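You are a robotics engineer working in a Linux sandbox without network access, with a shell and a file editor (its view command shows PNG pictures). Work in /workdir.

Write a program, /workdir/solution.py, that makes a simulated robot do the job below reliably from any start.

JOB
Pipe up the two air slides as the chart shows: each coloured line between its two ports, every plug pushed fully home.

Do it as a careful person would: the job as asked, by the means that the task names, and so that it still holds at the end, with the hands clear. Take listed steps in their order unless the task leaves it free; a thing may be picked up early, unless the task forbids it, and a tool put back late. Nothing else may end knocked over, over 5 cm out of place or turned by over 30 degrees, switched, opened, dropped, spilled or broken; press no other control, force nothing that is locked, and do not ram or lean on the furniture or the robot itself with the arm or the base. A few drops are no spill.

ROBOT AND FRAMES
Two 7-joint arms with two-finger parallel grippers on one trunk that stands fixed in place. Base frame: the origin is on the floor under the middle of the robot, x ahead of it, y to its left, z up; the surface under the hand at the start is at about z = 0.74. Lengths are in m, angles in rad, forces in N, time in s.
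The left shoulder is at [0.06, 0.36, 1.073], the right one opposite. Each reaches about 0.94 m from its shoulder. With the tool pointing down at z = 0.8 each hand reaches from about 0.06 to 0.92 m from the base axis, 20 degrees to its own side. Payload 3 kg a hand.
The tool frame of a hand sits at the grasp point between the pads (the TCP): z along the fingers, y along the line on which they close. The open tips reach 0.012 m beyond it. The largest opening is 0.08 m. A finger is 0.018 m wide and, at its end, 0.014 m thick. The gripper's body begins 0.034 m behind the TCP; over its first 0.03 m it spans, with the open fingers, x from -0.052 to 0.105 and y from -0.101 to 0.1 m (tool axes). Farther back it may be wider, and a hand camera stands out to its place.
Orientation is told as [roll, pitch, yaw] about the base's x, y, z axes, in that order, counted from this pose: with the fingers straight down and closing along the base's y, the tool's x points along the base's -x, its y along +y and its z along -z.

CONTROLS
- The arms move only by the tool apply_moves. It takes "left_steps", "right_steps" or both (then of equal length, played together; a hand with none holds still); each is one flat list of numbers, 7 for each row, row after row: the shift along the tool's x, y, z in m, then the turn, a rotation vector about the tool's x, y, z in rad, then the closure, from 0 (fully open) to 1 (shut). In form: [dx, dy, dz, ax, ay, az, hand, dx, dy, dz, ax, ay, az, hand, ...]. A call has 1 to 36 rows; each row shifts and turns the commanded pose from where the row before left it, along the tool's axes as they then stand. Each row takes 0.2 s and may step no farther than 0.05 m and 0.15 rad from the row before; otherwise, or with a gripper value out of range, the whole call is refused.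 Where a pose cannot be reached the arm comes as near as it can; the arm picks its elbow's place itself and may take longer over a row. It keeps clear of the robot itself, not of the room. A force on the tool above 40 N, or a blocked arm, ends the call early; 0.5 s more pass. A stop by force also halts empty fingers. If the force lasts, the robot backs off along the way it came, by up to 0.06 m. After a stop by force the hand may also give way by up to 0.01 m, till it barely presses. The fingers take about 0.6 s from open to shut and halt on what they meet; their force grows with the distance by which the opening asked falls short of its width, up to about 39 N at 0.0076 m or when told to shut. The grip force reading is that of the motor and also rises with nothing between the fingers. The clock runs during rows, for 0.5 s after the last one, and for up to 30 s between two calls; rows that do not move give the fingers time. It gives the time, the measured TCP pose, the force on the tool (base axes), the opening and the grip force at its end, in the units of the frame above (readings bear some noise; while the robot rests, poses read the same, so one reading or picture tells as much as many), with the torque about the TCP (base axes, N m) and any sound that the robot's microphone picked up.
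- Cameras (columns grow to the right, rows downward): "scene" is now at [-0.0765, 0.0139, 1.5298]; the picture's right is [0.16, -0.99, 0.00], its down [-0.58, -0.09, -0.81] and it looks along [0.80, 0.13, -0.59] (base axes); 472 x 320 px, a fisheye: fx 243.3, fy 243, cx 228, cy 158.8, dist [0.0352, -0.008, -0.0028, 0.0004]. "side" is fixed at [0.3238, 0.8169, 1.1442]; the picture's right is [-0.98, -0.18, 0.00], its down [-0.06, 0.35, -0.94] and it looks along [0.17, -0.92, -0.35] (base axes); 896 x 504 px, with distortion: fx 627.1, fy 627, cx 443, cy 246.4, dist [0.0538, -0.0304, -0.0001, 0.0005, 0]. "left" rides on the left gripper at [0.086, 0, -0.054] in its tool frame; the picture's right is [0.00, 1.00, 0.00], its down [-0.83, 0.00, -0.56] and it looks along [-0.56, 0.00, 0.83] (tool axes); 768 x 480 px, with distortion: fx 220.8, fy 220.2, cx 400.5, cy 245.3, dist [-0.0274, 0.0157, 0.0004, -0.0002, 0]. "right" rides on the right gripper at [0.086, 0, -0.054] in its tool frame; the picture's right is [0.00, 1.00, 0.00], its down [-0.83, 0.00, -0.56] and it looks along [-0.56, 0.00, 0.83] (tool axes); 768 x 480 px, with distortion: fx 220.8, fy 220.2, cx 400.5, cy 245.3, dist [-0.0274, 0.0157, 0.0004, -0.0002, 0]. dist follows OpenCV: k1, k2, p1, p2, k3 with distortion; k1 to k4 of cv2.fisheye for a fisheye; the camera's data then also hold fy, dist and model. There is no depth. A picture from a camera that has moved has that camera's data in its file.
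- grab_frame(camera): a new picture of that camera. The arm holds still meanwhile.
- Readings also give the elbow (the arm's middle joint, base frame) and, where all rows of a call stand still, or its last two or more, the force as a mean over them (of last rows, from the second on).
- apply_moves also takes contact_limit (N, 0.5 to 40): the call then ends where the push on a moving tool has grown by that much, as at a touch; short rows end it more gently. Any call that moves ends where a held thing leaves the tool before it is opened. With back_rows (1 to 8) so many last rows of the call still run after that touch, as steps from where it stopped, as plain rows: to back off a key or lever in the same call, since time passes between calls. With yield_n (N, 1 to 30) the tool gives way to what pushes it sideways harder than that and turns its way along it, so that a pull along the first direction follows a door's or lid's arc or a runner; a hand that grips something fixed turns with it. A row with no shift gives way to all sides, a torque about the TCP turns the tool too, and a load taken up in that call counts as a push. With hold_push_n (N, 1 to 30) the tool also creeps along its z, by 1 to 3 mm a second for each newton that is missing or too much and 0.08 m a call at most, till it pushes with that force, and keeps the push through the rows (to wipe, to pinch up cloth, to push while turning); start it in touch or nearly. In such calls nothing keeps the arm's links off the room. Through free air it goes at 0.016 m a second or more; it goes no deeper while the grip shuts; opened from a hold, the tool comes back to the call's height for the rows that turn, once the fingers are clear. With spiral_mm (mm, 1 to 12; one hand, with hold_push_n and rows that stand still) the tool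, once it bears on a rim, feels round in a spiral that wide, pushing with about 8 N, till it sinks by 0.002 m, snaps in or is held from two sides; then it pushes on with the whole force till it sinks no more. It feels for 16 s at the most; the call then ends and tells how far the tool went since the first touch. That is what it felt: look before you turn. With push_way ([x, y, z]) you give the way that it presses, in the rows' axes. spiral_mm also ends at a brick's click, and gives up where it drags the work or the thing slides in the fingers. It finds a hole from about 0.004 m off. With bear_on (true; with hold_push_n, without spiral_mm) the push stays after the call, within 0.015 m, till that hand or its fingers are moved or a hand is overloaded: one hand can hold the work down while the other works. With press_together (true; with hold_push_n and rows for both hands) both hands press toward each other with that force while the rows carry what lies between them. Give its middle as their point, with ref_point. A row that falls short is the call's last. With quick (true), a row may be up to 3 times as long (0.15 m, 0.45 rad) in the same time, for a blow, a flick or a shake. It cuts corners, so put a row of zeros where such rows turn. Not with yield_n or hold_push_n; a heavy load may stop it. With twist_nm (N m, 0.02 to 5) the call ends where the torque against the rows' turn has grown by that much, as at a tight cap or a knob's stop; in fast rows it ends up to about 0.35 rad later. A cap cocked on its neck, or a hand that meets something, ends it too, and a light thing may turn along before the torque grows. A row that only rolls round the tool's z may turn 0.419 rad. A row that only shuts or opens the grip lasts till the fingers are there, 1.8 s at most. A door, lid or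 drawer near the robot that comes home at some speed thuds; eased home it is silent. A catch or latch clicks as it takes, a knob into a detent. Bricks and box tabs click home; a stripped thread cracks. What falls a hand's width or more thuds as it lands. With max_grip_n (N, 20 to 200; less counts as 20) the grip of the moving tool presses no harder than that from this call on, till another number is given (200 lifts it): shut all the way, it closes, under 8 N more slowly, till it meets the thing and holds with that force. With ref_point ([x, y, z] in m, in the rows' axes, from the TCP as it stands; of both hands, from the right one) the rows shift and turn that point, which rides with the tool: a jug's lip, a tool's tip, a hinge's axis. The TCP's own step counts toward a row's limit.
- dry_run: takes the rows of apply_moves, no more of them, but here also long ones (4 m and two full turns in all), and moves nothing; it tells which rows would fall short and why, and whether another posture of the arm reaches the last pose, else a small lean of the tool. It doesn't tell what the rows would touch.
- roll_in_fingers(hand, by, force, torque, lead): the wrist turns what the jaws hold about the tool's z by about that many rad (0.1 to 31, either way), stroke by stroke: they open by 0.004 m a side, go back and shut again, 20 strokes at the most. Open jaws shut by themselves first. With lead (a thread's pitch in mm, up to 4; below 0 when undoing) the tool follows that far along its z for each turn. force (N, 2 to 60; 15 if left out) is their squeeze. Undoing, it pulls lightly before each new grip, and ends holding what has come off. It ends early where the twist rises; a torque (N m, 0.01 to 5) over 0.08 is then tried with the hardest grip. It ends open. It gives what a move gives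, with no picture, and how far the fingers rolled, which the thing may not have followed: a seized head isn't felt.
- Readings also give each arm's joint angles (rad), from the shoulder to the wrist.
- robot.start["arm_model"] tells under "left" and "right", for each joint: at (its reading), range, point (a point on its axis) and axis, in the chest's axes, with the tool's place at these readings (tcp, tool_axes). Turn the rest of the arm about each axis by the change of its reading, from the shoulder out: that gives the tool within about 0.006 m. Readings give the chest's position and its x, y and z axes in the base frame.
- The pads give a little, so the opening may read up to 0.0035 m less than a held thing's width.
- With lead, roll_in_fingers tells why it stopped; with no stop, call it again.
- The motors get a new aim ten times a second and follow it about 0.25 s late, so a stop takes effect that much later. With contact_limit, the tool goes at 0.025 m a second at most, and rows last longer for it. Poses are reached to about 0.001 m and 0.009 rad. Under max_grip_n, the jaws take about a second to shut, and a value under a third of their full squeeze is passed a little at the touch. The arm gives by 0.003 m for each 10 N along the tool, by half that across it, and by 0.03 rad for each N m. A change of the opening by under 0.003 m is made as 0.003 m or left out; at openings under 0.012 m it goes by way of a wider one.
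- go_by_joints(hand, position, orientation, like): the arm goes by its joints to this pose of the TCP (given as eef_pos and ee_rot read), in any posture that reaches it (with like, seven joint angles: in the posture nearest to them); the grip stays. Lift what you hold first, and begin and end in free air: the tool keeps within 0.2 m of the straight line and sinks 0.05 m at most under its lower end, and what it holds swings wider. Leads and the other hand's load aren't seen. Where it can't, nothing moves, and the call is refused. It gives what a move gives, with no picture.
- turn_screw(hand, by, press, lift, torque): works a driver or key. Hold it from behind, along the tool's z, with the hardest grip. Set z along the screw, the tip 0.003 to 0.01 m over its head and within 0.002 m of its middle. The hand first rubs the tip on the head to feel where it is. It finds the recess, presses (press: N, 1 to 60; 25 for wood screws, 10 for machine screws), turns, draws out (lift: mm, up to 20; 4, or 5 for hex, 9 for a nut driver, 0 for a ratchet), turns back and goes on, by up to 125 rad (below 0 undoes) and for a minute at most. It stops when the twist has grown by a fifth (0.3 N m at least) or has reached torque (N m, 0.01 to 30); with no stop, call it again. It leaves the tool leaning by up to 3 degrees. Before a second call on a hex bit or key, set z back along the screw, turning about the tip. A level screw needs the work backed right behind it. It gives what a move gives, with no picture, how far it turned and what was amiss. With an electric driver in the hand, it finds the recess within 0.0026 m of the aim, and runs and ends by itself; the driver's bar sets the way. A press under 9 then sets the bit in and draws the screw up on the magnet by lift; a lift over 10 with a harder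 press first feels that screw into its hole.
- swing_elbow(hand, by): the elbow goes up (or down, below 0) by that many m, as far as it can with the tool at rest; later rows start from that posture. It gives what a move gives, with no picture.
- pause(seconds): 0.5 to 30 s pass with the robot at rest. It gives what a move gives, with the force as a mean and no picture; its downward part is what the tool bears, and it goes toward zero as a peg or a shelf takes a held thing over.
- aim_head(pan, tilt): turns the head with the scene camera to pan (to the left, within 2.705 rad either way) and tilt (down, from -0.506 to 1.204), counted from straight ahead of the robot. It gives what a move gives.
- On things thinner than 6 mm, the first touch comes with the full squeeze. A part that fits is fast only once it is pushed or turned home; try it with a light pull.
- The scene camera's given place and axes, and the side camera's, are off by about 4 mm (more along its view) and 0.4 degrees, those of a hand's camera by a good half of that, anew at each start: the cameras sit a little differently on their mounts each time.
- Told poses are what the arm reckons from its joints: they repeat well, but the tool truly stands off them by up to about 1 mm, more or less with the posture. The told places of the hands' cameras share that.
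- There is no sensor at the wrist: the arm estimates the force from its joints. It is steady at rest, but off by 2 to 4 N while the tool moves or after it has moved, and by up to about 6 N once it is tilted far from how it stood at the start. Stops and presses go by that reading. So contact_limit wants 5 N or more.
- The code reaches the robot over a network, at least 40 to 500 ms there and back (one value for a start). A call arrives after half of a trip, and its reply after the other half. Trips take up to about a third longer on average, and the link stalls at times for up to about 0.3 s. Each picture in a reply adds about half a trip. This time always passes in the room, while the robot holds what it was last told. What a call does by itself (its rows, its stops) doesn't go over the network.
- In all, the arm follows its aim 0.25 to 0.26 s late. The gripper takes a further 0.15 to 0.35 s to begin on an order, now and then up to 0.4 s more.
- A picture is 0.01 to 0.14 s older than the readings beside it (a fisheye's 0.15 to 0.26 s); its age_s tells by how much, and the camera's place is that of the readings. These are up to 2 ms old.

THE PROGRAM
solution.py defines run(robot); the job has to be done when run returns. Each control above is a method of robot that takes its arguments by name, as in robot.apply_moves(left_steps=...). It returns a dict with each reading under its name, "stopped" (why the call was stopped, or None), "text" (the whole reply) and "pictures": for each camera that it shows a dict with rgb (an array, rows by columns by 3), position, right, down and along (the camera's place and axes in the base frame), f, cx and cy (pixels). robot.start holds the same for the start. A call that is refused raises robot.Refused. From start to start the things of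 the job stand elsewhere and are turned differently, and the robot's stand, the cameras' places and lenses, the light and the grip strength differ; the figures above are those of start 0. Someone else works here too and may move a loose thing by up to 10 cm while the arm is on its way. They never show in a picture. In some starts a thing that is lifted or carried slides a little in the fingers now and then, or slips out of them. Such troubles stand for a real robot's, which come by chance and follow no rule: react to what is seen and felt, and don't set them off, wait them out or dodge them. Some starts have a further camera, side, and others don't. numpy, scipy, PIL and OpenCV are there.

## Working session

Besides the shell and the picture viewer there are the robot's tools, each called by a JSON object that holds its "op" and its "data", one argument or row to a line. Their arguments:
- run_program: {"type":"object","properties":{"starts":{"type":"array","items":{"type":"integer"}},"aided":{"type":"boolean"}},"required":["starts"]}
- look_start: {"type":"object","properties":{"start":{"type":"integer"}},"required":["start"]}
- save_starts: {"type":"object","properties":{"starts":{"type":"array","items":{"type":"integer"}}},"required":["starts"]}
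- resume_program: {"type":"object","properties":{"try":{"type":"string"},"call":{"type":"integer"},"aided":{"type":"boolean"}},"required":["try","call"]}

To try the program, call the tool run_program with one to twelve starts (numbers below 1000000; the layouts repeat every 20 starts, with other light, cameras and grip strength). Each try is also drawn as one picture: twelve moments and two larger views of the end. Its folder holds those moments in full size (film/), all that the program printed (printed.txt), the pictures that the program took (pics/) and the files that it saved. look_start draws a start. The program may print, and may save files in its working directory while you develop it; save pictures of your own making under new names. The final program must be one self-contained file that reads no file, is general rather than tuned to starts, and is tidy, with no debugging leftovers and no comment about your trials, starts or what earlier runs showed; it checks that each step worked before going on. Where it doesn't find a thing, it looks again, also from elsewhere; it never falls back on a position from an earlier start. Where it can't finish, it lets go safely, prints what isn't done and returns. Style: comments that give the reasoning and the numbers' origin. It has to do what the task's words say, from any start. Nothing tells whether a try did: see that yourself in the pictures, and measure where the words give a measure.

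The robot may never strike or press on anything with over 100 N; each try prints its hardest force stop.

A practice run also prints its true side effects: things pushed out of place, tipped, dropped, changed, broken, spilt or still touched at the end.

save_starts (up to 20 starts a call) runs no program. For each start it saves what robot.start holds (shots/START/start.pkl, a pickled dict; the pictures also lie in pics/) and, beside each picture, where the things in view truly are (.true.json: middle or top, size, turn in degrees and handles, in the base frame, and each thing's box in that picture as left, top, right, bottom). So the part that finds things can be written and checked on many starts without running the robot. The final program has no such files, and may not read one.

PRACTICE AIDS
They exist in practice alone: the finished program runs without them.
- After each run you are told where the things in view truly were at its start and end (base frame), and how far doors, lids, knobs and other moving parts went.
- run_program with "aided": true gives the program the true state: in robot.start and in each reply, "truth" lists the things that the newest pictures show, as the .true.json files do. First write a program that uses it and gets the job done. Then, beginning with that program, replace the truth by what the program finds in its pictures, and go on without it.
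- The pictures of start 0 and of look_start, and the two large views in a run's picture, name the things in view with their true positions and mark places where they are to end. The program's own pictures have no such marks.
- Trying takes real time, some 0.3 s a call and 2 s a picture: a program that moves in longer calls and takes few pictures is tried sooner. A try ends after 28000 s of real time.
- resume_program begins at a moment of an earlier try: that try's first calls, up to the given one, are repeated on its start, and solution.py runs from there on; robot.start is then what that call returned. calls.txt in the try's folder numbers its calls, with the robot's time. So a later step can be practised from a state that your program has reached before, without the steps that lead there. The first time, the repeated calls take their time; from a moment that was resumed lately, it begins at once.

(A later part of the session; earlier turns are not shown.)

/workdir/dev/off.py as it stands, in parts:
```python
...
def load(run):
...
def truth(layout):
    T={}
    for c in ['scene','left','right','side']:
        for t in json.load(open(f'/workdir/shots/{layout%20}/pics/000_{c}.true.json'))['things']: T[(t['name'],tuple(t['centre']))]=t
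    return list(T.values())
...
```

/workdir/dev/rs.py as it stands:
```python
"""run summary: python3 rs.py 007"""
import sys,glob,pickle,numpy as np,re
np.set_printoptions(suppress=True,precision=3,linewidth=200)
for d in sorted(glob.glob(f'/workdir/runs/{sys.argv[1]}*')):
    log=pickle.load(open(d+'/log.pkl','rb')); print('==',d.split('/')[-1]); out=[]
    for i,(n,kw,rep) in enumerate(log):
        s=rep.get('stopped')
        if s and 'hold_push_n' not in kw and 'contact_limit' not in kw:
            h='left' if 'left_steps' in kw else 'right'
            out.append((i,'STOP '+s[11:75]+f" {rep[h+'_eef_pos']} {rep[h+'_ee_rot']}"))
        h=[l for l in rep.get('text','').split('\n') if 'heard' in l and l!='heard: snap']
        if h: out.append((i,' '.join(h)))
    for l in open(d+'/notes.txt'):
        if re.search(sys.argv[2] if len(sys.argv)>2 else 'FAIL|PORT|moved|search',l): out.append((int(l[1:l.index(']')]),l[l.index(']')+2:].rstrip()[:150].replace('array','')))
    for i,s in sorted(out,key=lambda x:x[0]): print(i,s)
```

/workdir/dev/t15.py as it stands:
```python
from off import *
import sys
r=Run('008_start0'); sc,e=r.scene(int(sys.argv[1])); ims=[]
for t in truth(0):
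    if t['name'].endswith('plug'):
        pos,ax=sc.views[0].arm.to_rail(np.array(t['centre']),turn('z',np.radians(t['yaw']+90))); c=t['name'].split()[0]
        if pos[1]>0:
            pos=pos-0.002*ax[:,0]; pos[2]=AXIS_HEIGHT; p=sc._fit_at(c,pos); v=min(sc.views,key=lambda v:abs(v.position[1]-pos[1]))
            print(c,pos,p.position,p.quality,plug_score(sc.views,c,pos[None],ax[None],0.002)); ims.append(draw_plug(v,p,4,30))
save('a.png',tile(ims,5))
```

```bash
cd /workdir/dev; cat parts/4_rail.py parts/5_chart.py; ls ..; ls ../runs 2>/dev/null; nproc; free -g
```

```text
# ======================================================================================
# The ports
# ======================================================================================
def find_rail(views):
    """Origin and yaw of the row of blue collars in the views' frame, or None."""
    spots = []
    for view in views:
        blue = cv2.morphologyEx((view.maps["blue"] > 0.4).astype(np.uint8), cv2.MORPH_CLOSE,
                                np.ones((3, 3), np.uint8))
        _, _, boxes, middles = cv2.connectedComponentsWithStats(blue)
        compact = (boxes[:, 4] >= 8) & (boxes[:, 2] < 50) & (boxes[:, 3] < 30)
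        if compact.any():
            spots.extend(view.at_height(middles[compact], PORT_HEIGHT)[:, :2])
    if len(spots) < 7:
        return None
    spots = np.array(spots)
    tree = cKDTree(spots)
    best_score, best = 0.0, None
    for spot, port_y, yaw in itertools.product(spots, PORTS[:, 1], np.arange(-0.6, 0.6, 0.015)):
        along = np.array([-np.sin(yaw), np.cos(yaw)])
        origin = spot - port_y * along
        misses = tree.query(origin + PORTS[:, 1:2] * along)[0]
        score = ramp(misses, 0.02, 0.005).sum()
        if score > best_score:
            best_score, best = score, (origin, yaw)
    # The row slid by one valve port still explains four or five collars, but no more.
    return best if best_score > 6.0 else None


def find_collar(view, port, reach):
    """The pixel of a free port's mouth, looked for within reach of where it should be."""
    cell = 0.0004
    half = int((COLLAR_OUTER + 0.002) / cell)
    radius = np.hypot(*np.mgrid[-half:half + 1, -half:half + 1]) * cell
    ring = ramp(radius, COLLAR_INNER - cell, COLLAR_INNER + cell) * ramp(
        radius, COLLAR_OUTER + cell, COLLAR_OUTER - cell)
    span = half + int(reach / cell)
    up, left = np.mgrid[-span:span + 1, -span:span + 1] * cell
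    pixels = view.project(PORTS[port] + np.stack([0 * up, left, up], -1))
    patch = sample(np.maximum(view.balanced[..., 2] - view.balanced[..., 0], 0), pixels)
    match = cv2.matchTemplate(patch, ring.astype(np.float32), cv2.TM_CCOEFF_NORMED)
    row, column = np.unravel_index(np.argmax(match), match.shape)
    window = np.s_[row:row + 2 * half + 1, column:column + 2 * half + 1]
    if match[row, column] < 0.55 or sample(view.unhidden, pixels[window]).min() < 0.5:
        return None
    # The ring's outline includes its side wall; only the bore's rim lies in the mouth's plane.
    middle = np.array([left[row + half, column + half], up[row + half, column + half]])
    level = np.median(patch[window][ring > 0.9])
    bore = ramp(patch, 0.85 * level, 0.15 * level - 1e-6)
    for _ in range(5):
        weight = bore * ramp(np.hypot(left - middle[0], up - middle[1]), 0.0068, 0.006) + 1e-9
        middle = np.array([(weight * left).sum(), (weight * up).sum()]) / weight.sum()
    if weight.sum() * cell ** 2 < 0.3 * np.pi * COLLAR_INNER ** 2:
        return None
    return view.project(PORTS[port] + (0.0, *middle))


def find_pads(views):
    """The open pads' middles as (point in the tool frame, pixel), from like views."""
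    # The pads stay put in the pictures while dark things behind them do not.
    value = np.sort([view.balanced.max(axis=2) for view in views], axis=0)[-2]
    view, pads = views[0], []
    for side in (-1, 1):
        point = np.array([0.0, side * (view.opening / 2 + PAD_MIDDLE[0]), PAD_MIDDLE[1]])
        column, row = view.project(view.tool[0] + view.tool[1] @ point).astype(int)
        window = value[row - 45:row + 45, column - 45:column + 45]
        dark, light = np.median(window[38:52, 38:52]), np.quantile(window, 0.65)
        blob = cv2.morphologyEx((window < dark + 0.35 * (light - dark)).astype(np.uint8),
                                cv2.MORPH_OPEN, cv2.getStructuringElement(cv2.MORPH_ELLIPSE, (11, 11)))
        _, labels, boxes, middles = cv2.connectedComponentsWithStats(blob)
        label = labels[45, 45]
        width, height = boxes[label, 2:4] / view.lens[0, 0]
        if abs(width - 0.197) < 0.03 and abs(height - 0.248) < 0.03:     # a pad's size as angles
            pads.append((point, middles[label] + (column - 45, row - 45)))
    return pads


def adjust(arm, views, reach, pads=()):
    """Fit the rail's pose and the camera's mount; gives the number of collars that agree.

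    The pads tie the camera to the tool, the collars tie it to the rail.
    """
    arm.bias = np.median([view.bias for view in views], axis=0)
    seen = []
    for view in views:
        view.place()
        near = [port for port in range(len(PORTS))
                if abs(PORTS[port, 1] - view.position[1]) < 1.3 * abs(view.position[0])]
        found = [(port, find_collar(view, port, reach)) for port in near]
        found = [(PORTS[port], pixel) for port, pixel in found if pixel is not None]
        if found:
            seen.append((view, *map(np.array, zip(*found))))
    if not seen:
        return 0
    first_guess = np.r_[arm.rail[:2], BENCH_Z, arm.rail[3], np.zeros(6)]
    # The mount's spread is the one stated for the hand cameras.
    spread = np.array([0.05, 0.05, 0.005, 0.1, 0.002, 0.002, 0.004, 0.004, 0.004, 0.004])

    def misfit(guess):
        arm.rail, arm.mount = guess[:4].copy(), guess[4:].copy()
        for view in views:
            view.place()
        errors = [(view.project(points) - pixels).ravel() / 0.5 for view, points, pixels in seen]
        position, axes = views[0].tool
        errors += [(views[0].project(position + axes @ point) - pixel) / 0.3 for point, pixel in pads]
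        return np.concatenate([*errors, (guess - first_guess) / spread])

    fit = least_squares(misfit, np.r_[arm.rail, arm.mount], x_scale=0.001, loss="soft_l1", f_scale=2.0)
    errors = misfit(fit.x)[:-len(spread) - 2 * len(pads)].reshape(-1, 2)
    return int((np.linalg.norm(errors, axis=1) < 4).sum())


# ======================================================================================
# The chart
# ======================================================================================
def read_chart(view):
    """The colour that the chart gives to each port from left to right, or None.

    The chart draws the ports as an evenly spaced row of dots in the order in which they
    stand, and each line as a U that hangs from two dots.
    """
    # Redraw the picture as a pinhole camera would see it, upright and aimed behind the rail.
    ahead = np.array([0.24, 0.0, 0.12]) - view.position
    ahead /= np.linalg.norm(ahead)
    right = np.cross(ahead, (0, 0, 1.0))
    right /= np.linalg.norm(right)
    rows, columns = np.mgrid[-200:200, -400:400] / 440.0
    rays = ahead + columns[..., None] * right + rows[..., None] * np.cross(ahead, right)
    over_blocks = view.position[2] - view.position[0] * rays[..., 2] / rays[..., 0] > 0.09
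    pixels = view.project(view.position + rays)
    maps = {colour: sample(view.maps[colour], pixels) * over_blocks for colour in COLOURS}

    dots, legs = [], []
    for colour in HUES:
        _, labels, boxes, _ = cv2.connectedComponentsWithStats((maps[colour] > 0.4).astype(np.uint8))
        for label in 1 + np.argsort(-boxes[1:, 4])[:5]:
            left, top, width, height, area = boxes[label]
            shape = labels[top:top + height, left:left + width] == label
            if area < 150 or shape[:height // 2, width // 2].any():
                continue                          # not a U that is open at the top
            for start, stop in ((0, width // 2), (width // 2, width)):
                points = np.argwhere(shape[:, start:stop])[:, ::-1] + (left + start, top)
                depth = points[:, 1] - points[:, 1].min()
                if depth.max() >= 36:
                    dots.append(points[depth < 16].mean(axis=0))
                    legs.append(points[(depth > 26) & (depth < 36)].mean(axis=0) - dots[-1])
            break
    if len(dots) != 2 * len(HUES):
        return None
    order = np.argsort([dot[0] for dot in dots])
    dots, legs = np.array(dots)[order], np.array(legs)[order]

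    # Black is also the colour of the print, so its two places are found as the gaps that
    # make the row even (up to perspective) and that have a dark leg hanging from them.
    readings = []
    for taken in itertools.combinations(range(len(PORTS)), len(dots)):
        slots = np.array(taken, float)
        a, b, c = np.linalg.lstsq(np.c_[slots, np.ones_like(slots), -slots * dots[:, 0]],
                                  dots[:, 0], rcond=None)[0]
        every = np.arange(len(PORTS))
        across = (a * every + b) / (c * every + 1)
        if np.abs(across[list(taken)] - dots[:, 0]).max() > 0.12 * np.median(np.diff(across)):
            continue
        row = np.c_[across, np.polyval(np.polyfit(*dots.T, 1), across)]
        slope, level = np.polyfit(dots[:, 0], legs, 1)
        down = across[:, None] * slope + level
        probes = row[:, None] + np.linspace(0, 1, 6)[:, None] * down[:, None]
        votes = np.array([sample(cv2.dilate(maps[colour], np.ones((3, 5))), probes).min(axis=1)
                          for colour in COLOURS])
        colours = [COLOURS[index] for index in votes.argmax(axis=0)]
        if votes.max(axis=0).min() > 0.4 and all(colours.count(colour) == 2 for colour in COLOURS):
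            readings.append(colours)
    return readings[0] if len(readings) == 1 else None


dev
pics
runs
shots
solution.py
start0
002_start0
003_start0
004_start0
005_start0
006_start14
006_start17
006_start3
006_start7
007_start0
007_start14
007_start4
007_start5
008_start0
008_start1
008_start14
008_start3
008_start4
008_start5
008_start6
008_start7
2
               total        used        free      shared  buff/cache   available
Mem:               3           0           3           0           0           3
Swap:              0           0           0
```

View /workdir/start0/pics/000_side.png

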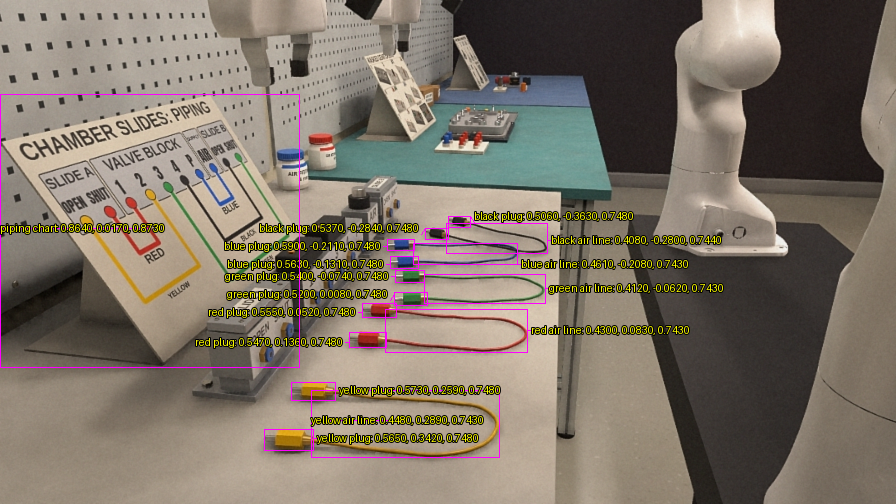

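```bash
cd /workdir/dev; python3 t15.py 25; ls ../runs/008_start7 ../runs/008_start7/film; python3 rs.py 008_start7 'FAIL|PORT|twist' | head -50
```

```text
yellow [-0.0565  0.382   0.008 ] [-0.0577  0.381   0.0087] 1.1351415614653337 [0.9292]
yellow [-0.0486  0.299   0.008 ] [-0.0497  0.2982  0.0077] 1.1320662191827178 [1.0282]
red [-0.0747  0.176   0.008 ] [-0.075   0.1755  0.0081] 1.3431173917087895 [1.3045]
red [-0.0668  0.092   0.008 ] [-0.0675  0.0919  0.0073] 1.3129974262144462 [1.2029]
green [-0.1018  0.0477  0.008 ] [-0.1023  0.0474  0.0078] 1.1485456860737528 [0.9939]
../runs/008_start7:
calls.txt
events.pkl
film
film.png
log.pkl
notes.txt
pics
printed.txt
solution.py

../runs/008_start7/film:
00_0s.png
01_29s.png
02_66s.png
03_93s.png
04_121s.png
05_153s.png
06_215s.png
07_269s.png
08_336s.png
09_418s.png
10_577s.png
11_669s.png
== 008_start7
49 PORT 6 left blue [-0.12   -0.1081  0.008 ] -0.02 q 1.15 body 0.0 [0.0172 0.0172] 0.0 yaw -0.02 0
75 PORT 4 left green [-0.0924  0.076   0.008 ] 0.46 q 0.94 body 0.0 [0.0172 0.0172] 0.0 yaw 0.46 0
101 PORT 3 left yellow [-0.1403  0.2433  0.008 ] -0.45 q 0.66 body 0.32 [0.0214 0.0174] 0.0 yaw -0.75 0
144 PORT 0 left yellow [-0.0735  0.2576  0.008 ] -0.3 q 0.53 body 5.84 [0.0172 0.0132] 0.05 yaw -0.3 0
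152 PORT 7 right blue [-0.1305 -0.1914  0.008 ] -1.01 q 1.16 body 0.0 [0.0172 0.0172] 0.0 yaw -1.01 0
184 PORT 8 right black [-0.0831 -0.3453  0.008 ] 0.04 q 0.94 body 0.0 [0.0172 0.0172] 0.0 yaw 0.04 0
210 FAIL 0 no grip is within reach
226 PORT 9 right green [-0.0519 -0.0063  0.008 ] 0.5 q 1.04 body 0.16 [0.0214 0.0174] 0.0 yaw 0.2 0
227 STOP row 4 (right hand): the force on the tool passed its limit at 46 [0.513, 0.0956, 0.8713] [0.049, 0.173, -0.061]
227 FAIL 9 something is in the way over the plug
243 PORT 1 left red [-0.0448  0.253   0.008 ] -0.23 q 0.9 body 0.66 [0.0187 0.0187] 0.03 yaw -0.13 0
251 PORT 9 right green [-0.0521 -0.0056  0.008 ] 0.53 q 1.16 body 0.54 [0.0214 0.0174] 0.0 yaw 0.23 0
252 STOP row 5 (right hand): the force on the tool passed its limit at 43 [0.5077, 0.0995, 0.8676] [0.056, 0.005, -0.008]
252 FAIL 9 something is in the way over the plug
255 STOP row 3 (left hand): the force on the tool passed its limit at 40  [0.4959, 0.0957, 0.9099] [0.052, -0.007, 0.002]
261 FAIL 1 no grip is within reach
265 STOP row 3 (right hand): the force on the tool passed its limit at 48 [0.4994, 0.1091, 0.8858] [0.061, 0.024, -0.014]
267 STOP row 3 (right hand): the force on the tool passed its limit at 54 [0.4886, 0.1293, 0.8826] [0.082, 0.103, -0.046]
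269 STOP row 3 (right hand): the force on the tool passed its limit at 66 [0.4641, 0.1623, 0.8801] [0.108, 0.162, -0.082]
298 PORT 2 left red [-0.0475  0.1685  0.008 ] 0.29 q 1.0 body 2.79 [0.0225 0.0215] 0.0 yaw -0.11 0
354 STOP row 12 (right hand): the force on the tool passed its limit at 5 [0.4313, 0.0868, 0.8743] [-0.003, 0.375, -0.019]
375 FAIL 1 no grip is within reach
462 STOP row 12 (right hand): the force on the tool passed its limit at 4 [0.4231, 0.0702, 0.8739] [0.022, 0.401, -0.01]
532 STOP row 12 (right hand): the force on the tool passed its limit at 5 [0.4155, 0.0878, 0.8729] [0.031, 0.403, -0.025]
534 STOP row 3 (right hand): the force on the tool passed its limit at 48 [0.4155, 0.1039, 0.8719] [0.04, 0.407, -0.042]
536 STOP row 3 (right hand): the force on the tool passed its limit at 57 [0.4057, 0.1287, 0.8711] [0.075, 0.4, -0.089]
538 STOP row 2 (right hand): the force on the tool passed its limit at 58 [0.4208, 0.1394, 0.8707] [0.049, 0.391, -0.026]
544 STOP row 4 (right hand): the force on the tool passed its limit at 46 [0.4731, 0.2097, 0.8723] [-0.024, 0.41, -0.091]
546 STOP row 3 (left hand): the force on the tool passed its limit at 40  [0.4579, 0.1993, 0.8729] [-0.028, 0.393, -0.08]
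548 STOP row 3 (right hand): the force on the tool passed its limit at 61 [0.4407, 0.2067, 0.8725] [-0.022, 0.391, -0.113]
550 STOP row 3 (right hand): the force on the tool passed its limit at 45 [0.444, 0.2327, 0.8731] [-0.016, 0.392, -0.073]
556 STOP row 4 (right hand): the force on the tool passed its limit at 46 [0.4365, 0.2456, 0.8754] [0.009, 0.393, -0.067]
558 STOP row 2 (left hand): the force on the tool passed its limit at 46  [0.43, 0.257, 0.8764] [0.003, 0.382, -0.059]
560 STOP row 3 (right hand): the force on the tool passed its limit at 50 [0.418, 0.2675, 0.876] [0.0, 0.372, -0.089]
583 untwist left [-0.796, 0.422, 0.89, 2.297, 2.862, -0.567, -3.04]
584 untwisted [-0.11, -0.113, 0.218, 2.859, 0.063, 0.391, 0.047]
591 PORT 9 right green [-0.0523 -0.0068  0.008 ] 0.5 q 0.99 body 1.11 [0.0225 0.0195] 0.0 yaw 0.1 0
592 STOP row 5 (left hand): the force on the tool passed its limit at 61  [0.452, 0.2344, 0.874] [0.026, 0.405, -0.019]
594 STOP row 3 (left hand): the force on the tool passed its limit at 48  [0.4445, 0.2469, 0.8715] [0.037, 0.41, -0.059]
600 STOP row 2 (left hand): the force on the tool passed its limit at 40  [0.4358, 0.2578, 0.88] [0.035, 0.365, -0.098]
600 untwist right [0.229, 1.489, 1.461, 1.185, -1.086, 1.496, 1.482]
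600 untwisted [0.229, 1.489, 1.461, 1.185, -1.086, 1.496, 1.482]
```

```bash
cd /workdir/dev; python3 - <<'E'
import pickle,numpy as np
np.set_printoptions(suppress=True,precision=3,linewidth=200)
log=pickle.load(open('../runs/008_start7/log.pkl','rb'))
for i in list(range(203,232)):
    n,kw,r=log[i]
    if n=='apply_moves' or n=='go_by_joints':
        print(i,n,[k for k in kw],r['time'],'L',r['left_eef_pos'],r['left_elbow'],'R',r['right_eef_pos'],r['right_elbow'],r['right_joint angles'])
print(log[227][2]['text'])
E
```

```text
203 apply_moves ['right_steps'] 260.1 L [0.5267, 0.2771, 0.8582] [0.2801, 0.3391, 1.3143] R [0.5345, -0.1258, 0.8495] [0.1941, -0.2432, 1.3469] [0.955, 0.342, -0.539, 2.471, -0.595, 0.023, 1.063]
204 apply_moves ['right_steps'] 262.9 L [0.5262, 0.2777, 0.8583] [0.2801, 0.3391, 1.3143] R [0.5598, -0.3891, 0.9604] [0.1477, -0.3631, 1.388] [0.347, 0.017, -0.405, 2.363, 0.01, 0.761, -0.068]
205 apply_moves ['left_steps'] 263.8 L [0.5259, 0.2788, 0.8579] [0.2791, 0.3402, 1.3141] R [0.5599, -0.3894, 0.96] [0.1471, -0.3632, 1.388] [0.347, 0.017, -0.405, 2.365, 0.005, 0.759, -0.063]
207 apply_moves ['left_steps'] 265.1 L [0.5255, 0.2798, 0.857] [0.2801, 0.3411, 1.3139] R [0.5599, -0.3894, 0.96] [0.1471, -0.3632, 1.388] [0.347, 0.017, -0.405, 2.365, 0.005, 0.759, -0.063]
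209 apply_moves ['left_steps'] 266.3 L [0.5245, 0.2806, 0.8565] [0.2809, 0.3432, 1.313] R [0.5598, -0.3896, 0.96] [0.1471, -0.3632, 1.388] [0.347, 0.017, -0.405, 2.365, 0.005, 0.759, -0.063]
211 apply_moves ['left_steps'] 268.4 L [0.5245, 0.281, 0.8564] [0.2809, 0.3432, 1.313] R [0.5599, -0.3895, 0.96] [0.1471, -0.3632, 1.388] [0.347, 0.017, -0.405, 2.365, 0.005, 0.759, -0.063]
212 apply_moves ['left_steps'] 269.4 L [0.5245, 0.281, 0.8564] [0.2809, 0.3432, 1.313] R [0.5599, -0.3895, 0.96] [0.1471, -0.3632, 1.388] [0.347, 0.017, -0.405, 2.365, 0.005, 0.759, -0.063]
213 apply_moves ['left_steps'] 270.3 L [0.5245, 0.2757, 0.8561] [0.2808, 0.3399, 1.313] R [0.5599, -0.3896, 0.9599] [0.1471, -0.3632, 1.388] [0.347, 0.017, -0.405, 2.365, 0.005, 0.759, -0.063]
215 apply_moves ['left_steps'] 271.6 L [0.5222, 0.2654, 0.8547] [0.281, 0.334, 1.3119] R [0.56, -0.3895, 0.9599] [0.1471, -0.3632, 1.388] [0.347, 0.017, -0.405, 2.365, 0.005, 0.759, -0.063]
217 apply_moves ['left_steps'] 272.9 L [0.5192, 0.2559, 0.8541] [0.2801, 0.331, 1.313] R [0.5598, -0.3896, 0.96] [0.1471, -0.3632, 1.388] [0.347, 0.017, -0.405, 2.365, 0.005, 0.759, -0.063]
219 apply_moves ['left_steps'] 274.8 L [0.5173, 0.2555, 0.8569] [0.2769, 0.3308, 1.3151] R [0.5599, -0.3894, 0.96] [0.1471, -0.3632, 1.388] [0.347, 0.017, -0.405, 2.365, 0.005, 0.759, -0.063]
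220 apply_moves ['right_steps'] 279.2 L [0.5164, 0.256, 0.8571] [0.2772, 0.3321, 1.3151] R [0.5447, 0.1238, 0.8795] [0.307, -0.208, 1.223] [0.443, 0.853, 0.394, 1.318, -0.042, 1.292, 0.77]
222 apply_moves ['right_steps'] 281.1 L [0.5166, 0.2559, 0.857] [0.2772, 0.3321, 1.3151] R [0.5638, 0.0539, 0.8753] [0.311, -0.241, 1.245] [0.333, 0.775, 0.38, 1.457, -0.023, 1.272, 0.667]
224 apply_moves ['right_steps'] 282.8 L [0.5117, 0.2592, 0.8557] [0.2709, 0.3369, 1.321] R [0.513, 0.0979, 0.8761] [0.2951, -0.2288, 1.2579] [0.384, 0.731, 0.412, 1.552, 0.028, 1.194, 0.773]
227 apply_moves ['right_steps'] 285.5 L [0.5059, 0.2566, 0.8534] [0.2628, 0.33, 1.3271] R [0.513, 0.0956, 0.8713] [0.2688, -0.2318, 1.2889] [0.426, 0.606, 0.367, 1.778, -0.061, 0.876, 0.848]
228 apply_moves ['right_steps'] 286.6 L [0.5058, 0.2565, 0.853] [0.2661, 0.3311, 1.3249] R [0.5146, 0.0949, 0.8711] [0.268, -0.2321, 1.2888] [0.433, 0.604, 0.361, 1.778, -0.082, 0.874, 0.836]
229 apply_moves ['right_steps'] 287.6 L [0.5059, 0.2565, 0.8531] [0.2661, 0.3311, 1.3249] R [0.5146, 0.0949, 0.8711] [0.268, -0.2321, 1.2888] [0.433, 0.604, 0.361, 1.778, -0.082, 0.874, 0.836]
230 apply_moves ['right_steps'] 289.0 L [0.5024, 0.2586, 0.8517] [0.2619, 0.334, 1.328] R [0.5059, 0.1174, 0.8727] [0.27, -0.2229, 1.282] [0.459, 0.635, 0.37, 1.724, -0.059, 0.906, 0.883]
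time: 285.5
left_eef_pos: [0.5059, 0.2566, 0.8534]
left_ee_rot: [-0.003, -0.199, -0.108]
left_ft_force: [-1.4, 0.0, 1.4]
left_wrist_torque: [0.02, -0.21, 0.01]
left_gripper_width: 0.0796
left_grip_force: 0.0
left_joint angles: [0.03, 0.431, 0.293, 2.082, 2.801, -0.471, -2.674]
left_elbow: [0.2628, 0.33, 1.3271]
right_eef_pos: [0.513, 0.0956, 0.8713]
right_ee_rot: [0.049, 0.173, -0.061]
right_ft_force: [1.3, 1.2, -2.5]
right_wrist_torque: [0.02, 0.2, 0.04]
right_gripper_width: 0.0389
right_grip_force: 0.2
right_joint angles: [0.426, 0.606, 0.367, 1.778, -0.061, 0.876, 0.848]
right_elbow: [0.2688, -0.2318, 1.2889]
right joints allow a turn about the tool's z of: [1.396, -5.061]
chest position: [-0.0002, 0.0005, 1.073]
chest axes: [[1.0, -0.0001, 0.0001], [0.0001, 1.0, -0.0003], [-0.0001, 0.0003, 1.0]]
head pan, tilt: [0.269, 0.953]
stops so far: 1, the hardest at 46 N
stopped in row 4 (right hand): the force on the tool passed its limit at 46 N (the readings are from after the stop) (hand on the other arm); the commanded pose is now the measured one
```

View /workdir/runs/008_start7/film.png

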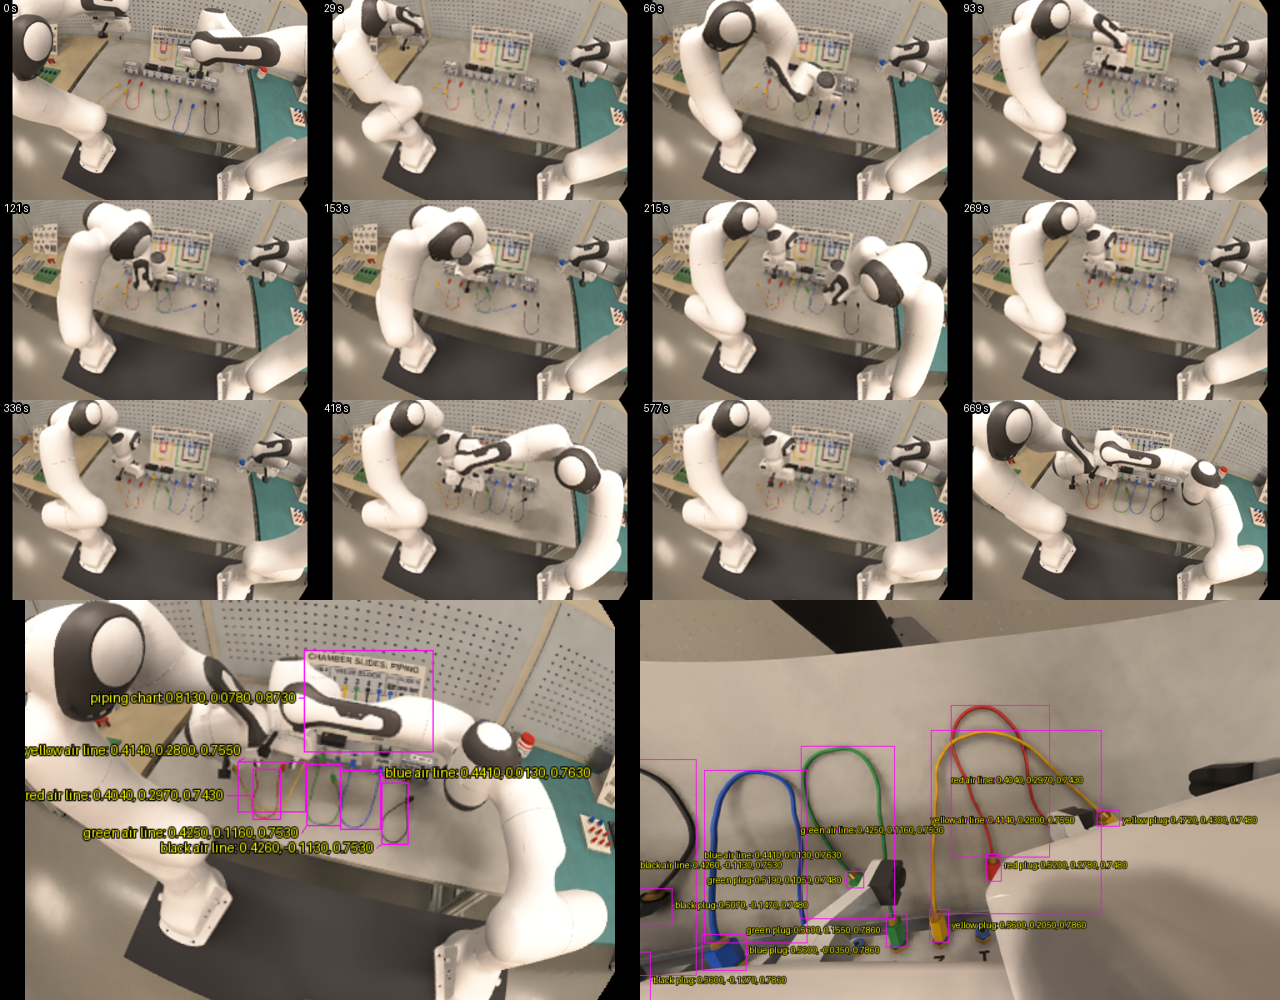

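```bash
cd /workdir/dev; python3 - <<'E'
import pickle,numpy as np
np.set_printoptions(suppress=True,precision=3,linewidth=200)
log=pickle.load(open('../runs/008_start7/log.pkl','rb'))
for i in list(range(96,146)):
    n,kw,r=log[i]
    if n=='apply_moves' or n=='go_by_joints':
        ex=[l for l in r['text'].split('\n') if 'reach' in l or 'stopped' in l or 'short' in l]
        print(i,r['time'],'L',r['left_eef_pos'],r['left_ee_rot'],r['left_joint angles'],[e[:260] for e in ex])
print(log[0][2]['arm_model']['left'])
E
```

```text
97 130.0 L [0.4885, 0.303, 0.8752] [0.005, 0.4, 0.004] [0.047, 0.197, 0.07, 2.332, 0.035, 1.011, 0.098] []
99 131.9 L [0.4281, 0.3532, 0.8748] [0.003, 0.4, 0.005] [-0.007, 0.047, 0.023, 2.546, 0.005, 0.948, 0.017] []
102 135.9 L [0.4017, 0.3814, 0.8449] [0.005, -0.417, -0.758] [0.264, -0.051, -0.243, 2.862, 1.541, 0.26, -2.234] []
103 137.2 L [0.4176, 0.3662, 0.7943] [0.002, -0.415, -0.754] [0.387, 0.204, -0.321, 2.717, 1.887, 0.332, -2.52] []
104 139.1 L [0.4236, 0.3608, 0.776] [0.002, -0.415, -0.753] [0.394, 0.286, -0.312, 2.67, 1.97, 0.36, -2.581] []
106 141.1 L [0.4285, 0.3565, 0.7617] [0.002, -0.415, -0.753] [0.401, 0.346, -0.309, 2.635, 2.025, 0.38, -2.62] []
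107 143.0 L [0.4303, 0.3553, 0.7577] [0.0, -0.415, -0.753] [0.401, 0.365, -0.307, 2.623, 2.033, 0.389, -2.625] []
108 143.9 L [0.429, 0.354, 0.7575] [-0.002, -0.415, -0.752] [0.405, 0.363, -0.307, 2.625, 2.042, 0.387, -2.628] []
109 145.4 L [0.4287, 0.354, 0.758] [-0.002, -0.413, -0.75] [0.405, 0.361, -0.305, 2.627, 2.037, 0.386, -2.625] []
110 147.2 L [0.409, 0.3722, 0.8164] [-0.002, -0.415, -0.752] [0.377, 0.094, -0.325, 2.782, 1.761, 0.298, -2.414] []
111 150.1 L [0.527, 0.2053, 0.8197] [0.002, -0.422, -0.005] [0.731, 0.482, -0.234, 2.155, 2.525, -0.185, -2.012] []
112 151.2 L [0.5276, 0.2051, 0.8143] [-0.001, -0.423, -0.002] [0.738, 0.496, -0.241, 2.154, 2.524, -0.169, -2.005] []
114 152.7 L [0.5347, 0.2047, 0.7957] [-0.001, -0.423, -0.004] [0.744, 0.555, -0.251, 2.124, 2.513, -0.14, -1.984] []
116 154.1 L [0.5376, 0.2053, 0.7944] [0.002, -0.403, -0.005] [0.668, 0.56, -0.18, 2.1, 2.492, -0.175, -1.99] []
117 158.5 L [0.5572, 0.2056, 0.7956] [0.009, -0.363, -0.006] [0.447, 0.6, 0.03, 1.995, 2.442, -0.288, -2.026] ['stopped in row 5 (left hand): it sank and bears again, or is held from two sides; the commanded pose is now the measured one']
118 159.4 L [0.5572, 0.2056, 0.7956] [0.009, -0.365, -0.004] [0.45, 0.599, 0.026, 1.997, 2.44, -0.284, -2.025] []
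119 160.4 L [0.5572, 0.2056, 0.7956] [0.009, -0.363, -0.006] [0.449, 0.6, 0.028, 1.997, 2.44, -0.286, -2.025] []
120 161.9 L [0.5572, 0.2056, 0.7956] [0.009, -0.363, -0.006] [0.447, 0.6, 0.028, 1.997, 2.44, -0.286, -2.025] []
121 163.2 L [0.5371, 0.2053, 0.8501] [0.01, -0.365, -0.006] [0.363, 0.449, 0.138, 2.08, 2.456, -0.37, -2.054] []
122 165.0 L [0.5441, 0.2583, 0.8553] [0.005, -0.178, 0.0] [0.089, 0.527, 0.208, 1.904, 2.85, -0.567, -2.648] ['left hand out of reach, approached as far as the arm can: row 2 (row 2: joint 5, 6 at its end (1 is at the shoulder); short by 0.016 m and 0.07 rad)']
124 166.2 L [0.5441, 0.259, 0.8548] [0.004, -0.171, 0.0] [0.079, 0.532, 0.216, 1.897, 2.855, -0.576, -2.656] ['left hand out of reach, approached as far as the arm can: row 1 (row 1: joint 5, 6 at its end (1 is at the shoulder); short by 0.012 m and 0.122 rad)']
126 167.5 L [0.5427, 0.2608, 0.8546] [0.003, -0.169, 0.0] [0.073, 0.529, 0.216, 1.906, 2.854, -0.571, -2.658] ['left hand out of reach, approached as far as the arm can: row 1 (row 1: joint 5, 6 at its end (1 is at the shoulder); short by 0.021 m and 0.105 rad)']
128 169.2 L [0.541, 0.2582, 0.8547] [0.004, -0.171, 0.0] [0.08, 0.527, 0.216, 1.909, 2.852, -0.571, -2.649] ['left hand out of reach, approached as far as the arm can: row 1 (row 1: joint 5, 6 at its end (1 is at the shoulder); short by 0.033 m and 0.105 rad)']
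130 170.5 L [0.5402, 0.2577, 0.8536] [0.003, -0.169, 0.0] [0.082, 0.527, 0.216, 1.913, 2.852, -0.567, -2.646] ['left hand out of reach, approached as far as the arm can: row 1 (row 1: joint 5, 6 at its end (1 is at the shoulder); short by 0.013 m and 0.105 rad)']
132 171.8 L [0.5392, 0.2587, 0.8537] [0.0, -0.162, 0.0] [0.072, 0.529, 0.223, 1.911, 2.857, -0.574, -2.655] ['left hand out of reach, approached as far as the arm can: row 1 (row 1: joint 5, 6 at its end (1 is at the shoulder); short by 0.016 m and 0.105 rad)']
134 173.0 L [0.5372, 0.2625, 0.8527] [0.0, -0.162, 0.0] [0.063, 0.524, 0.225, 1.922, 2.855, -0.567, -2.66] ['left hand out of reach, approached as far as the arm can: row 1 (row 1: joint 5, 6 at its end (1 is at the shoulder); short by 0.035 m and 0.105 rad)']
136 174.3 L [0.5349, 0.2732, 0.8519] [-0.002, -0.154, 0.0] [0.026, 0.52, 0.239, 1.934, 2.859, -0.567, -2.686] ['left hand out of reach, approached as far as the arm can: row 1 (row 1: joint 5, 6 at its end (1 is at the shoulder); short by 0.031 m and 0.07 rad)']
138 176.5 L [0.5342, 0.2746, 0.8517] [-0.002, -0.154, 0.0] [0.023, 0.518, 0.241, 1.937, 2.859, -0.565, -2.69] ['left hand out of reach, approached as far as the arm can: row 1 (row 1: joint 5, 6 at its end (1 is at the shoulder); short by 0.034 m and 0.14 rad)']
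140 177.7 L [0.5344, 0.2754, 0.8508] [-0.005, -0.145, 0.0] [0.012, 0.525, 0.246, 1.93, 2.864, -0.572, -2.698] ['left hand out of reach, approached as far as the arm can: row 1 (row 1: joint 5, 6 at its end (1 is at the shoulder); short by 0.014 m and 0.14 rad)']
142 179.0 L [0.533, 0.2766, 0.8511] [-0.005, -0.145, 0.002] [0.009, 0.52, 0.248, 1.937, 2.862, -0.569, -2.698] ['left hand out of reach, approached as far as the arm can: row 1 (row 1: joint 5, 6 at its end (1 is at the shoulder); short by 0.021 m and 0.14 rad)']
145 181.4 L [0.526, 0.2774, 0.8581] [-0.003, -0.145, 0.002] [0.002, 0.492, 0.257, 1.965, 2.866, -0.571, -2.698] ['left hand out of reach, approached as far as the arm can: row 1 (row 1: joint 5, 6 at its end (1 is at the shoulder); short by 0.032 m and 0.052 rad)']
{'at': [-0.08395, -0.34715, -0.0089, 2.35253, -0.00349, 1.13516, -0.0918], 'range': [[-2.86234, 2.86234], [-1.72788, 1.72788], [-2.86234, 2.86234], [0.10472, 3.03687], [-2.86234, 2.86234], [-0.57596, 3.12414], [-3.64774, 2.07694]], 'point': [[0.06, 0.36, 0.0], [0.06, 0.36, 0.0], [-0.0471, 0.351, 0.2972], [0.0301, 0.3582, 0.3252], [0.4116, 0.3933, 0.2384], [0.4116, 0.3933, 0.2384], [0.4993, 0.4013, 0.1314]], 'axis': [[0.0, 0.0, -1.0], [-0.0839, 0.9965, 0.0], [0.3389, 0.0285, -0.9404], [-0.0923, 0.9957, -0.003], [-0.9033, -0.0824, 0.4211], [-0.0908, 0.9959, 0.0001], [-0.001, -0.0001, 1.0]], 'slides': [False, False, False, False, False, False, False], 'tcp': [0.4994, 0.4013, 0.0314], 'tool_axes': [[-1.0, 0.0008, -0.001], [0.0008, 1.0, 0.0001], [0.001, 0.0001, -1.0]]}
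```

```bash
cd /workdir/dev; python3 - <<'E'
from off import *
ims=[]
for L in range(20):
    T=truth(L)
    if L==0: print(sorted(set(t['name'] for t in T)))
    pl=[t for t in T if t['name'].endswith('plug')]
    ch=[t for t in T if 'chart' in t['name']][0]
    print(L, ch['centre'], ' '.join('%s(%.2f,%.2f,%.1f)'%(t['name'][:3],t['centre'][0],t['centre'][1],(np.radians(t['yaw']+90)+np.pi)%(2*np.pi)-np.pi) for t in sorted(pl,key=lambda t:-t['centre'][1])))
E
```

```text
['black air line', 'black plug', 'blue air line', 'blue plug', 'green air line', 'green plug', 'piping chart', 'red air line', 'red plug', 'yellow air line', 'yellow plug']
0 [0.864, 0.017, 0.873] yel(0.56,0.34,0.1) yel(0.57,0.26,0.1) red(0.55,0.14,0.1) red(0.56,0.05,0.1) gre(0.52,0.01,0.2) gre(0.54,-0.07,0.2) blu(0.56,-0.13,0.3) blu(0.59,-0.21,0.3) bla(0.54,-0.28,-0.3) bla(0.51,-0.36,-0.3)
1 [0.85, 0.091, 0.873] yel(0.55,0.19,-0.0) red(0.54,0.15,0.1) yel(0.55,0.11,-0.0) red(0.55,0.07,0.1) gre(0.54,0.01,0.0) gre(0.54,-0.07,0.0) blu(0.50,-0.13,0.0) blu(0.50,-0.21,0.0) bla(0.48,-0.26,-0.1) bla(0.47,-0.34,-0.1)Traceback (most recent call last):
  File "<stdin>", line 7, in <module>
IndexError: list index out of range
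```

View /workdir/dev/scenes.png

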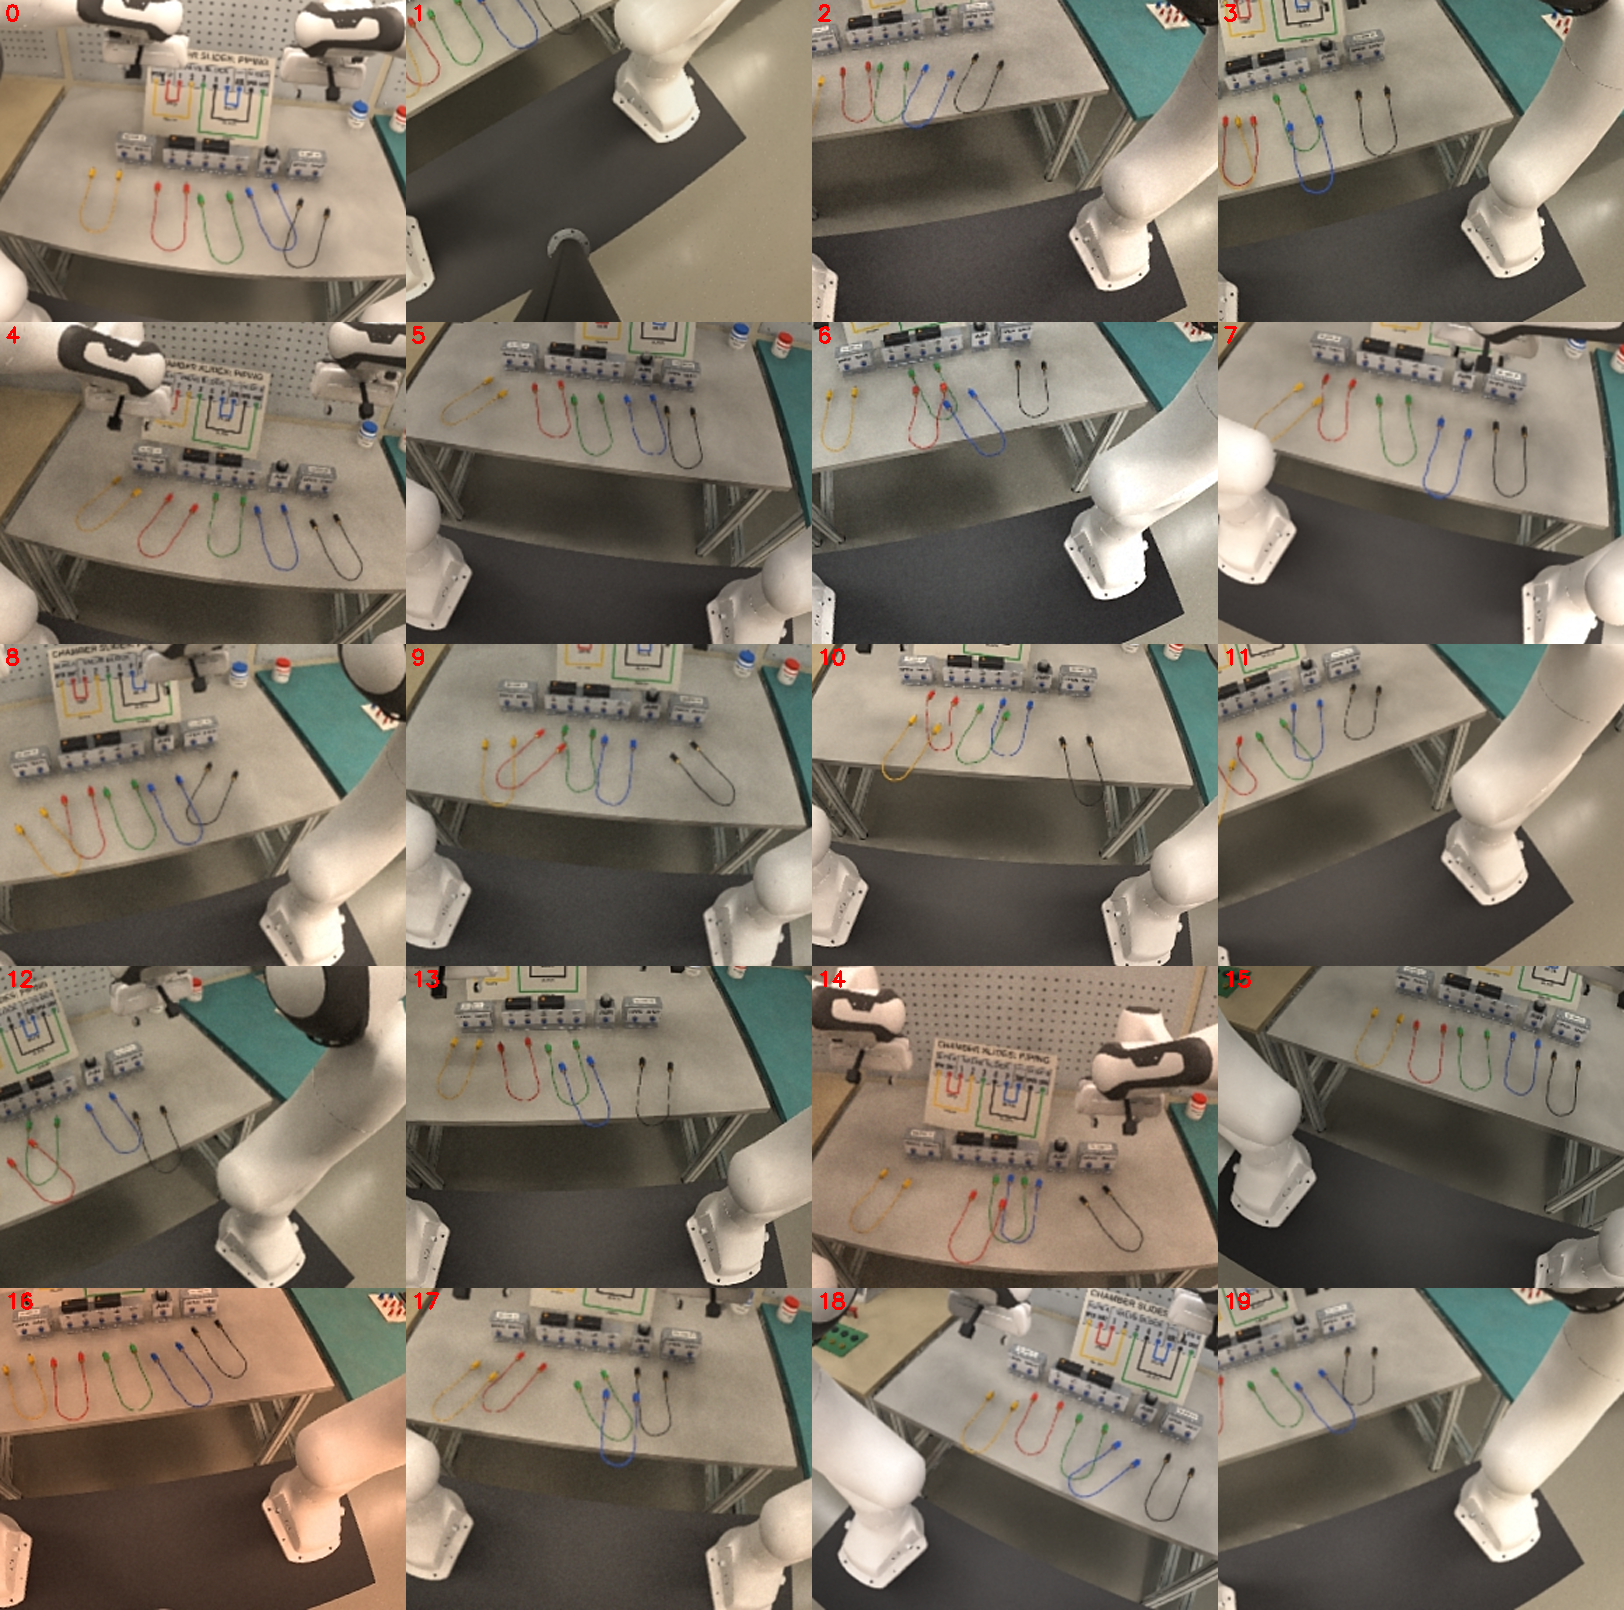

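```bash
cd /workdir/dev; python3 rs.py 008_start14 'FAIL|PORT|spot|NOSNAP|push' | cut -c1-210 | head -50
```

```text
== 008_start14
48 PORT 6 right blue [-0.0335 -0.0075  0.008 ] -0.03 q 1.05 body 0.01 [0.0162 0.0162] 0.0 yaw -0.03 0
63 push True [0.0016 0.     0.0003] [ 1.2996 -0.9006 -1.5   ] 0.0172 67.8
74 PORT 7 right blue [-0.042  -0.0965  0.008 ] -1.56 q 0.53 tube 1.03 [0.011 0.011] 0.0 yaw -0.12 0
81 PORT 8 right black [-0.0571 -0.293   0.008 ] 0.51 q 0.9 body 0.0 [0.0172 0.0172] 0.0 yaw 0.51 0
85 FAIL 8 the plug has been moved
95 PORT 7 right blue [-0.0422 -0.0961  0.008 ] -1.55 q 0.54 tube 1.03 [0.011 0.011] 0.0 yaw -0.11 0
102 PORT 8 right black [-0.0572 -0.2929  0.008 ] 0.52 q 0.86 body 0.36 [0.0172 0.0172] 0.0 yaw 0.52 0
117 push True [ 0.0001 -0.0003  0.0001] [ 0.0996 -0.8     0.    ] 0.0172 127.7
127 FAIL 7 no grip is within reach
138 PORT 7 left blue [-0.0448 -0.0914  0.008 ] -0.01 q 1.17 body 0.19 [0.0187 0.0187] -0.03 yaw 0.09 0
153 push True [-0.0004  0.0002 -0.    ] [-1.5    -0.0002 -1.3   ] 0.0172 172.3
164 PORT 2 left red [-0.1277  0.0094  0.008 ] -0.11 q 1.14 body 0.02 [0.0142 0.0172] 0.0 yaw -0.11 0
180 push True [ 0.0004  0.0001 -0.0001] [-0.5004  3.4999 -1.9   ] 0.0172 203.9
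191 PORT 1 left red [-0.0932  0.0957  0.008 ] -1.35 q 1.17 tube 1.19 [0.011 0.011] 0.0 yaw -1.17 0
198 PORT 1 left red [-0.093   0.0958  0.008 ] -1.36 q 1.17 tube 1.19 [0.011 0.011] 0.0 yaw -1.14 0
204 spot [-0.1154  0.1861] 0.093 [ 0.2635 -0.12    0.3061 -0.1491]
217 PORT 0 left yellow [-0.0696  0.3736  0.008 ] -1.89 q 0.59 tube 1.03 [0.011 0.011] 0.0 yaw 1.34 0
224 PORT 4 left green [-0.0429  0.0362  0.008 ] -0.03 q 1.05 body 0.0 [0.0172 0.0172] 0.0 yaw -0.03 0
239 push True [ 0.0017 -0.     -0.0003] [-0.7    -0.0001 -1.9   ] 0.0172 271.4
302 PORT 0 left yellow [-0.0707  0.3739  0.008 ] -1.87 q 0.58 tube 1.03 [0.011 0.011] 0.0 yaw 1.36 0
309 PORT 3 left yellow [-0.0844  0.3167  0.008 ] -1.75 q 0.55 tube 3.92 [0.015 0.015] 0.0 yaw -1.17 0
317 PORT 5 right black [-0.086  -0.2036  0.008 ] 0.15 q 0.88 body 0.0 [0.0172 0.0172] 0.0 yaw 0.15 0
332 push True [ 0.0011 -0.0002  0.    ] [-3.8012 -2.4981 -0.5   ] 0.0172 377.0
538 FAIL 9 no grip is within reach
738 PORT 1 left red [-0.0497  0.2034  0.008 ] -0.52 q 1.21 body 0.13 [0.0214 0.0214] 0.0 yaw -0.22 0
753 push True [ 0.0008  0.0002 -0.0002] [-0.1002  1.5    -0.2   ] 0.0172 848.9
834 PORT 9 left green [-0.0395 -0.0479  0.008 ] 0.06 q 0.7 body 1.29 [0.0147 0.0187] 0.0 yaw -0.04 0
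905 PORT 9 left green [-0.0392 -0.0483  0.008 ] 0.02 q 0.77 body 1.19 [0.0147 0.0187] 0.0 yaw -0.08 0
921 push False [-0.0046  0.0093 -0.0108] [-4.5002  1.4994  0.6   ] 0.0172 1053.8
922 NOSNAP 9
934 push True [0.0001 0.0002 0.0018] [-9.3002  1.8988 -1.8   ] 0.0172 1071.1
941 STOP row 2 (left hand): the force on the tool passed its limit at 57  [0.5452, -0.0021, 0.8684] [-0.044, 0.394, -0.042]
943 STOP row 2 (left hand): the force on the tool passed its limit at 48  [0.5415, 0.0049, 0.8652] [-0.061, 0.389, -0.068]
945 STOP row 5 (left hand): the force on the tool passed its limit at 51  [0.5432, 0.1073, 0.8678] [-0.108, 0.366, -0.082]
945 heard: pop
947 STOP row 2 (left hand): the force on the tool passed its limit at 46  [0.5433, 0.1114, 0.8675] [-0.145, 0.351, -0.114]
949 STOP row 7 (left hand): the force on the tool passed its limit at 62  [0.5274, 0.1884, 0.9498] [-0.009, 0.009, -0.017]
949 heard: pop
997 PORT 0 left yellow [-0.0693  0.3737  0.008 ] -1.9 q 0.58 tube 1.03 [0.011 0.011] 0.0 yaw 1.33 0
1014 FAIL check 6
1014 FAIL check 7
```

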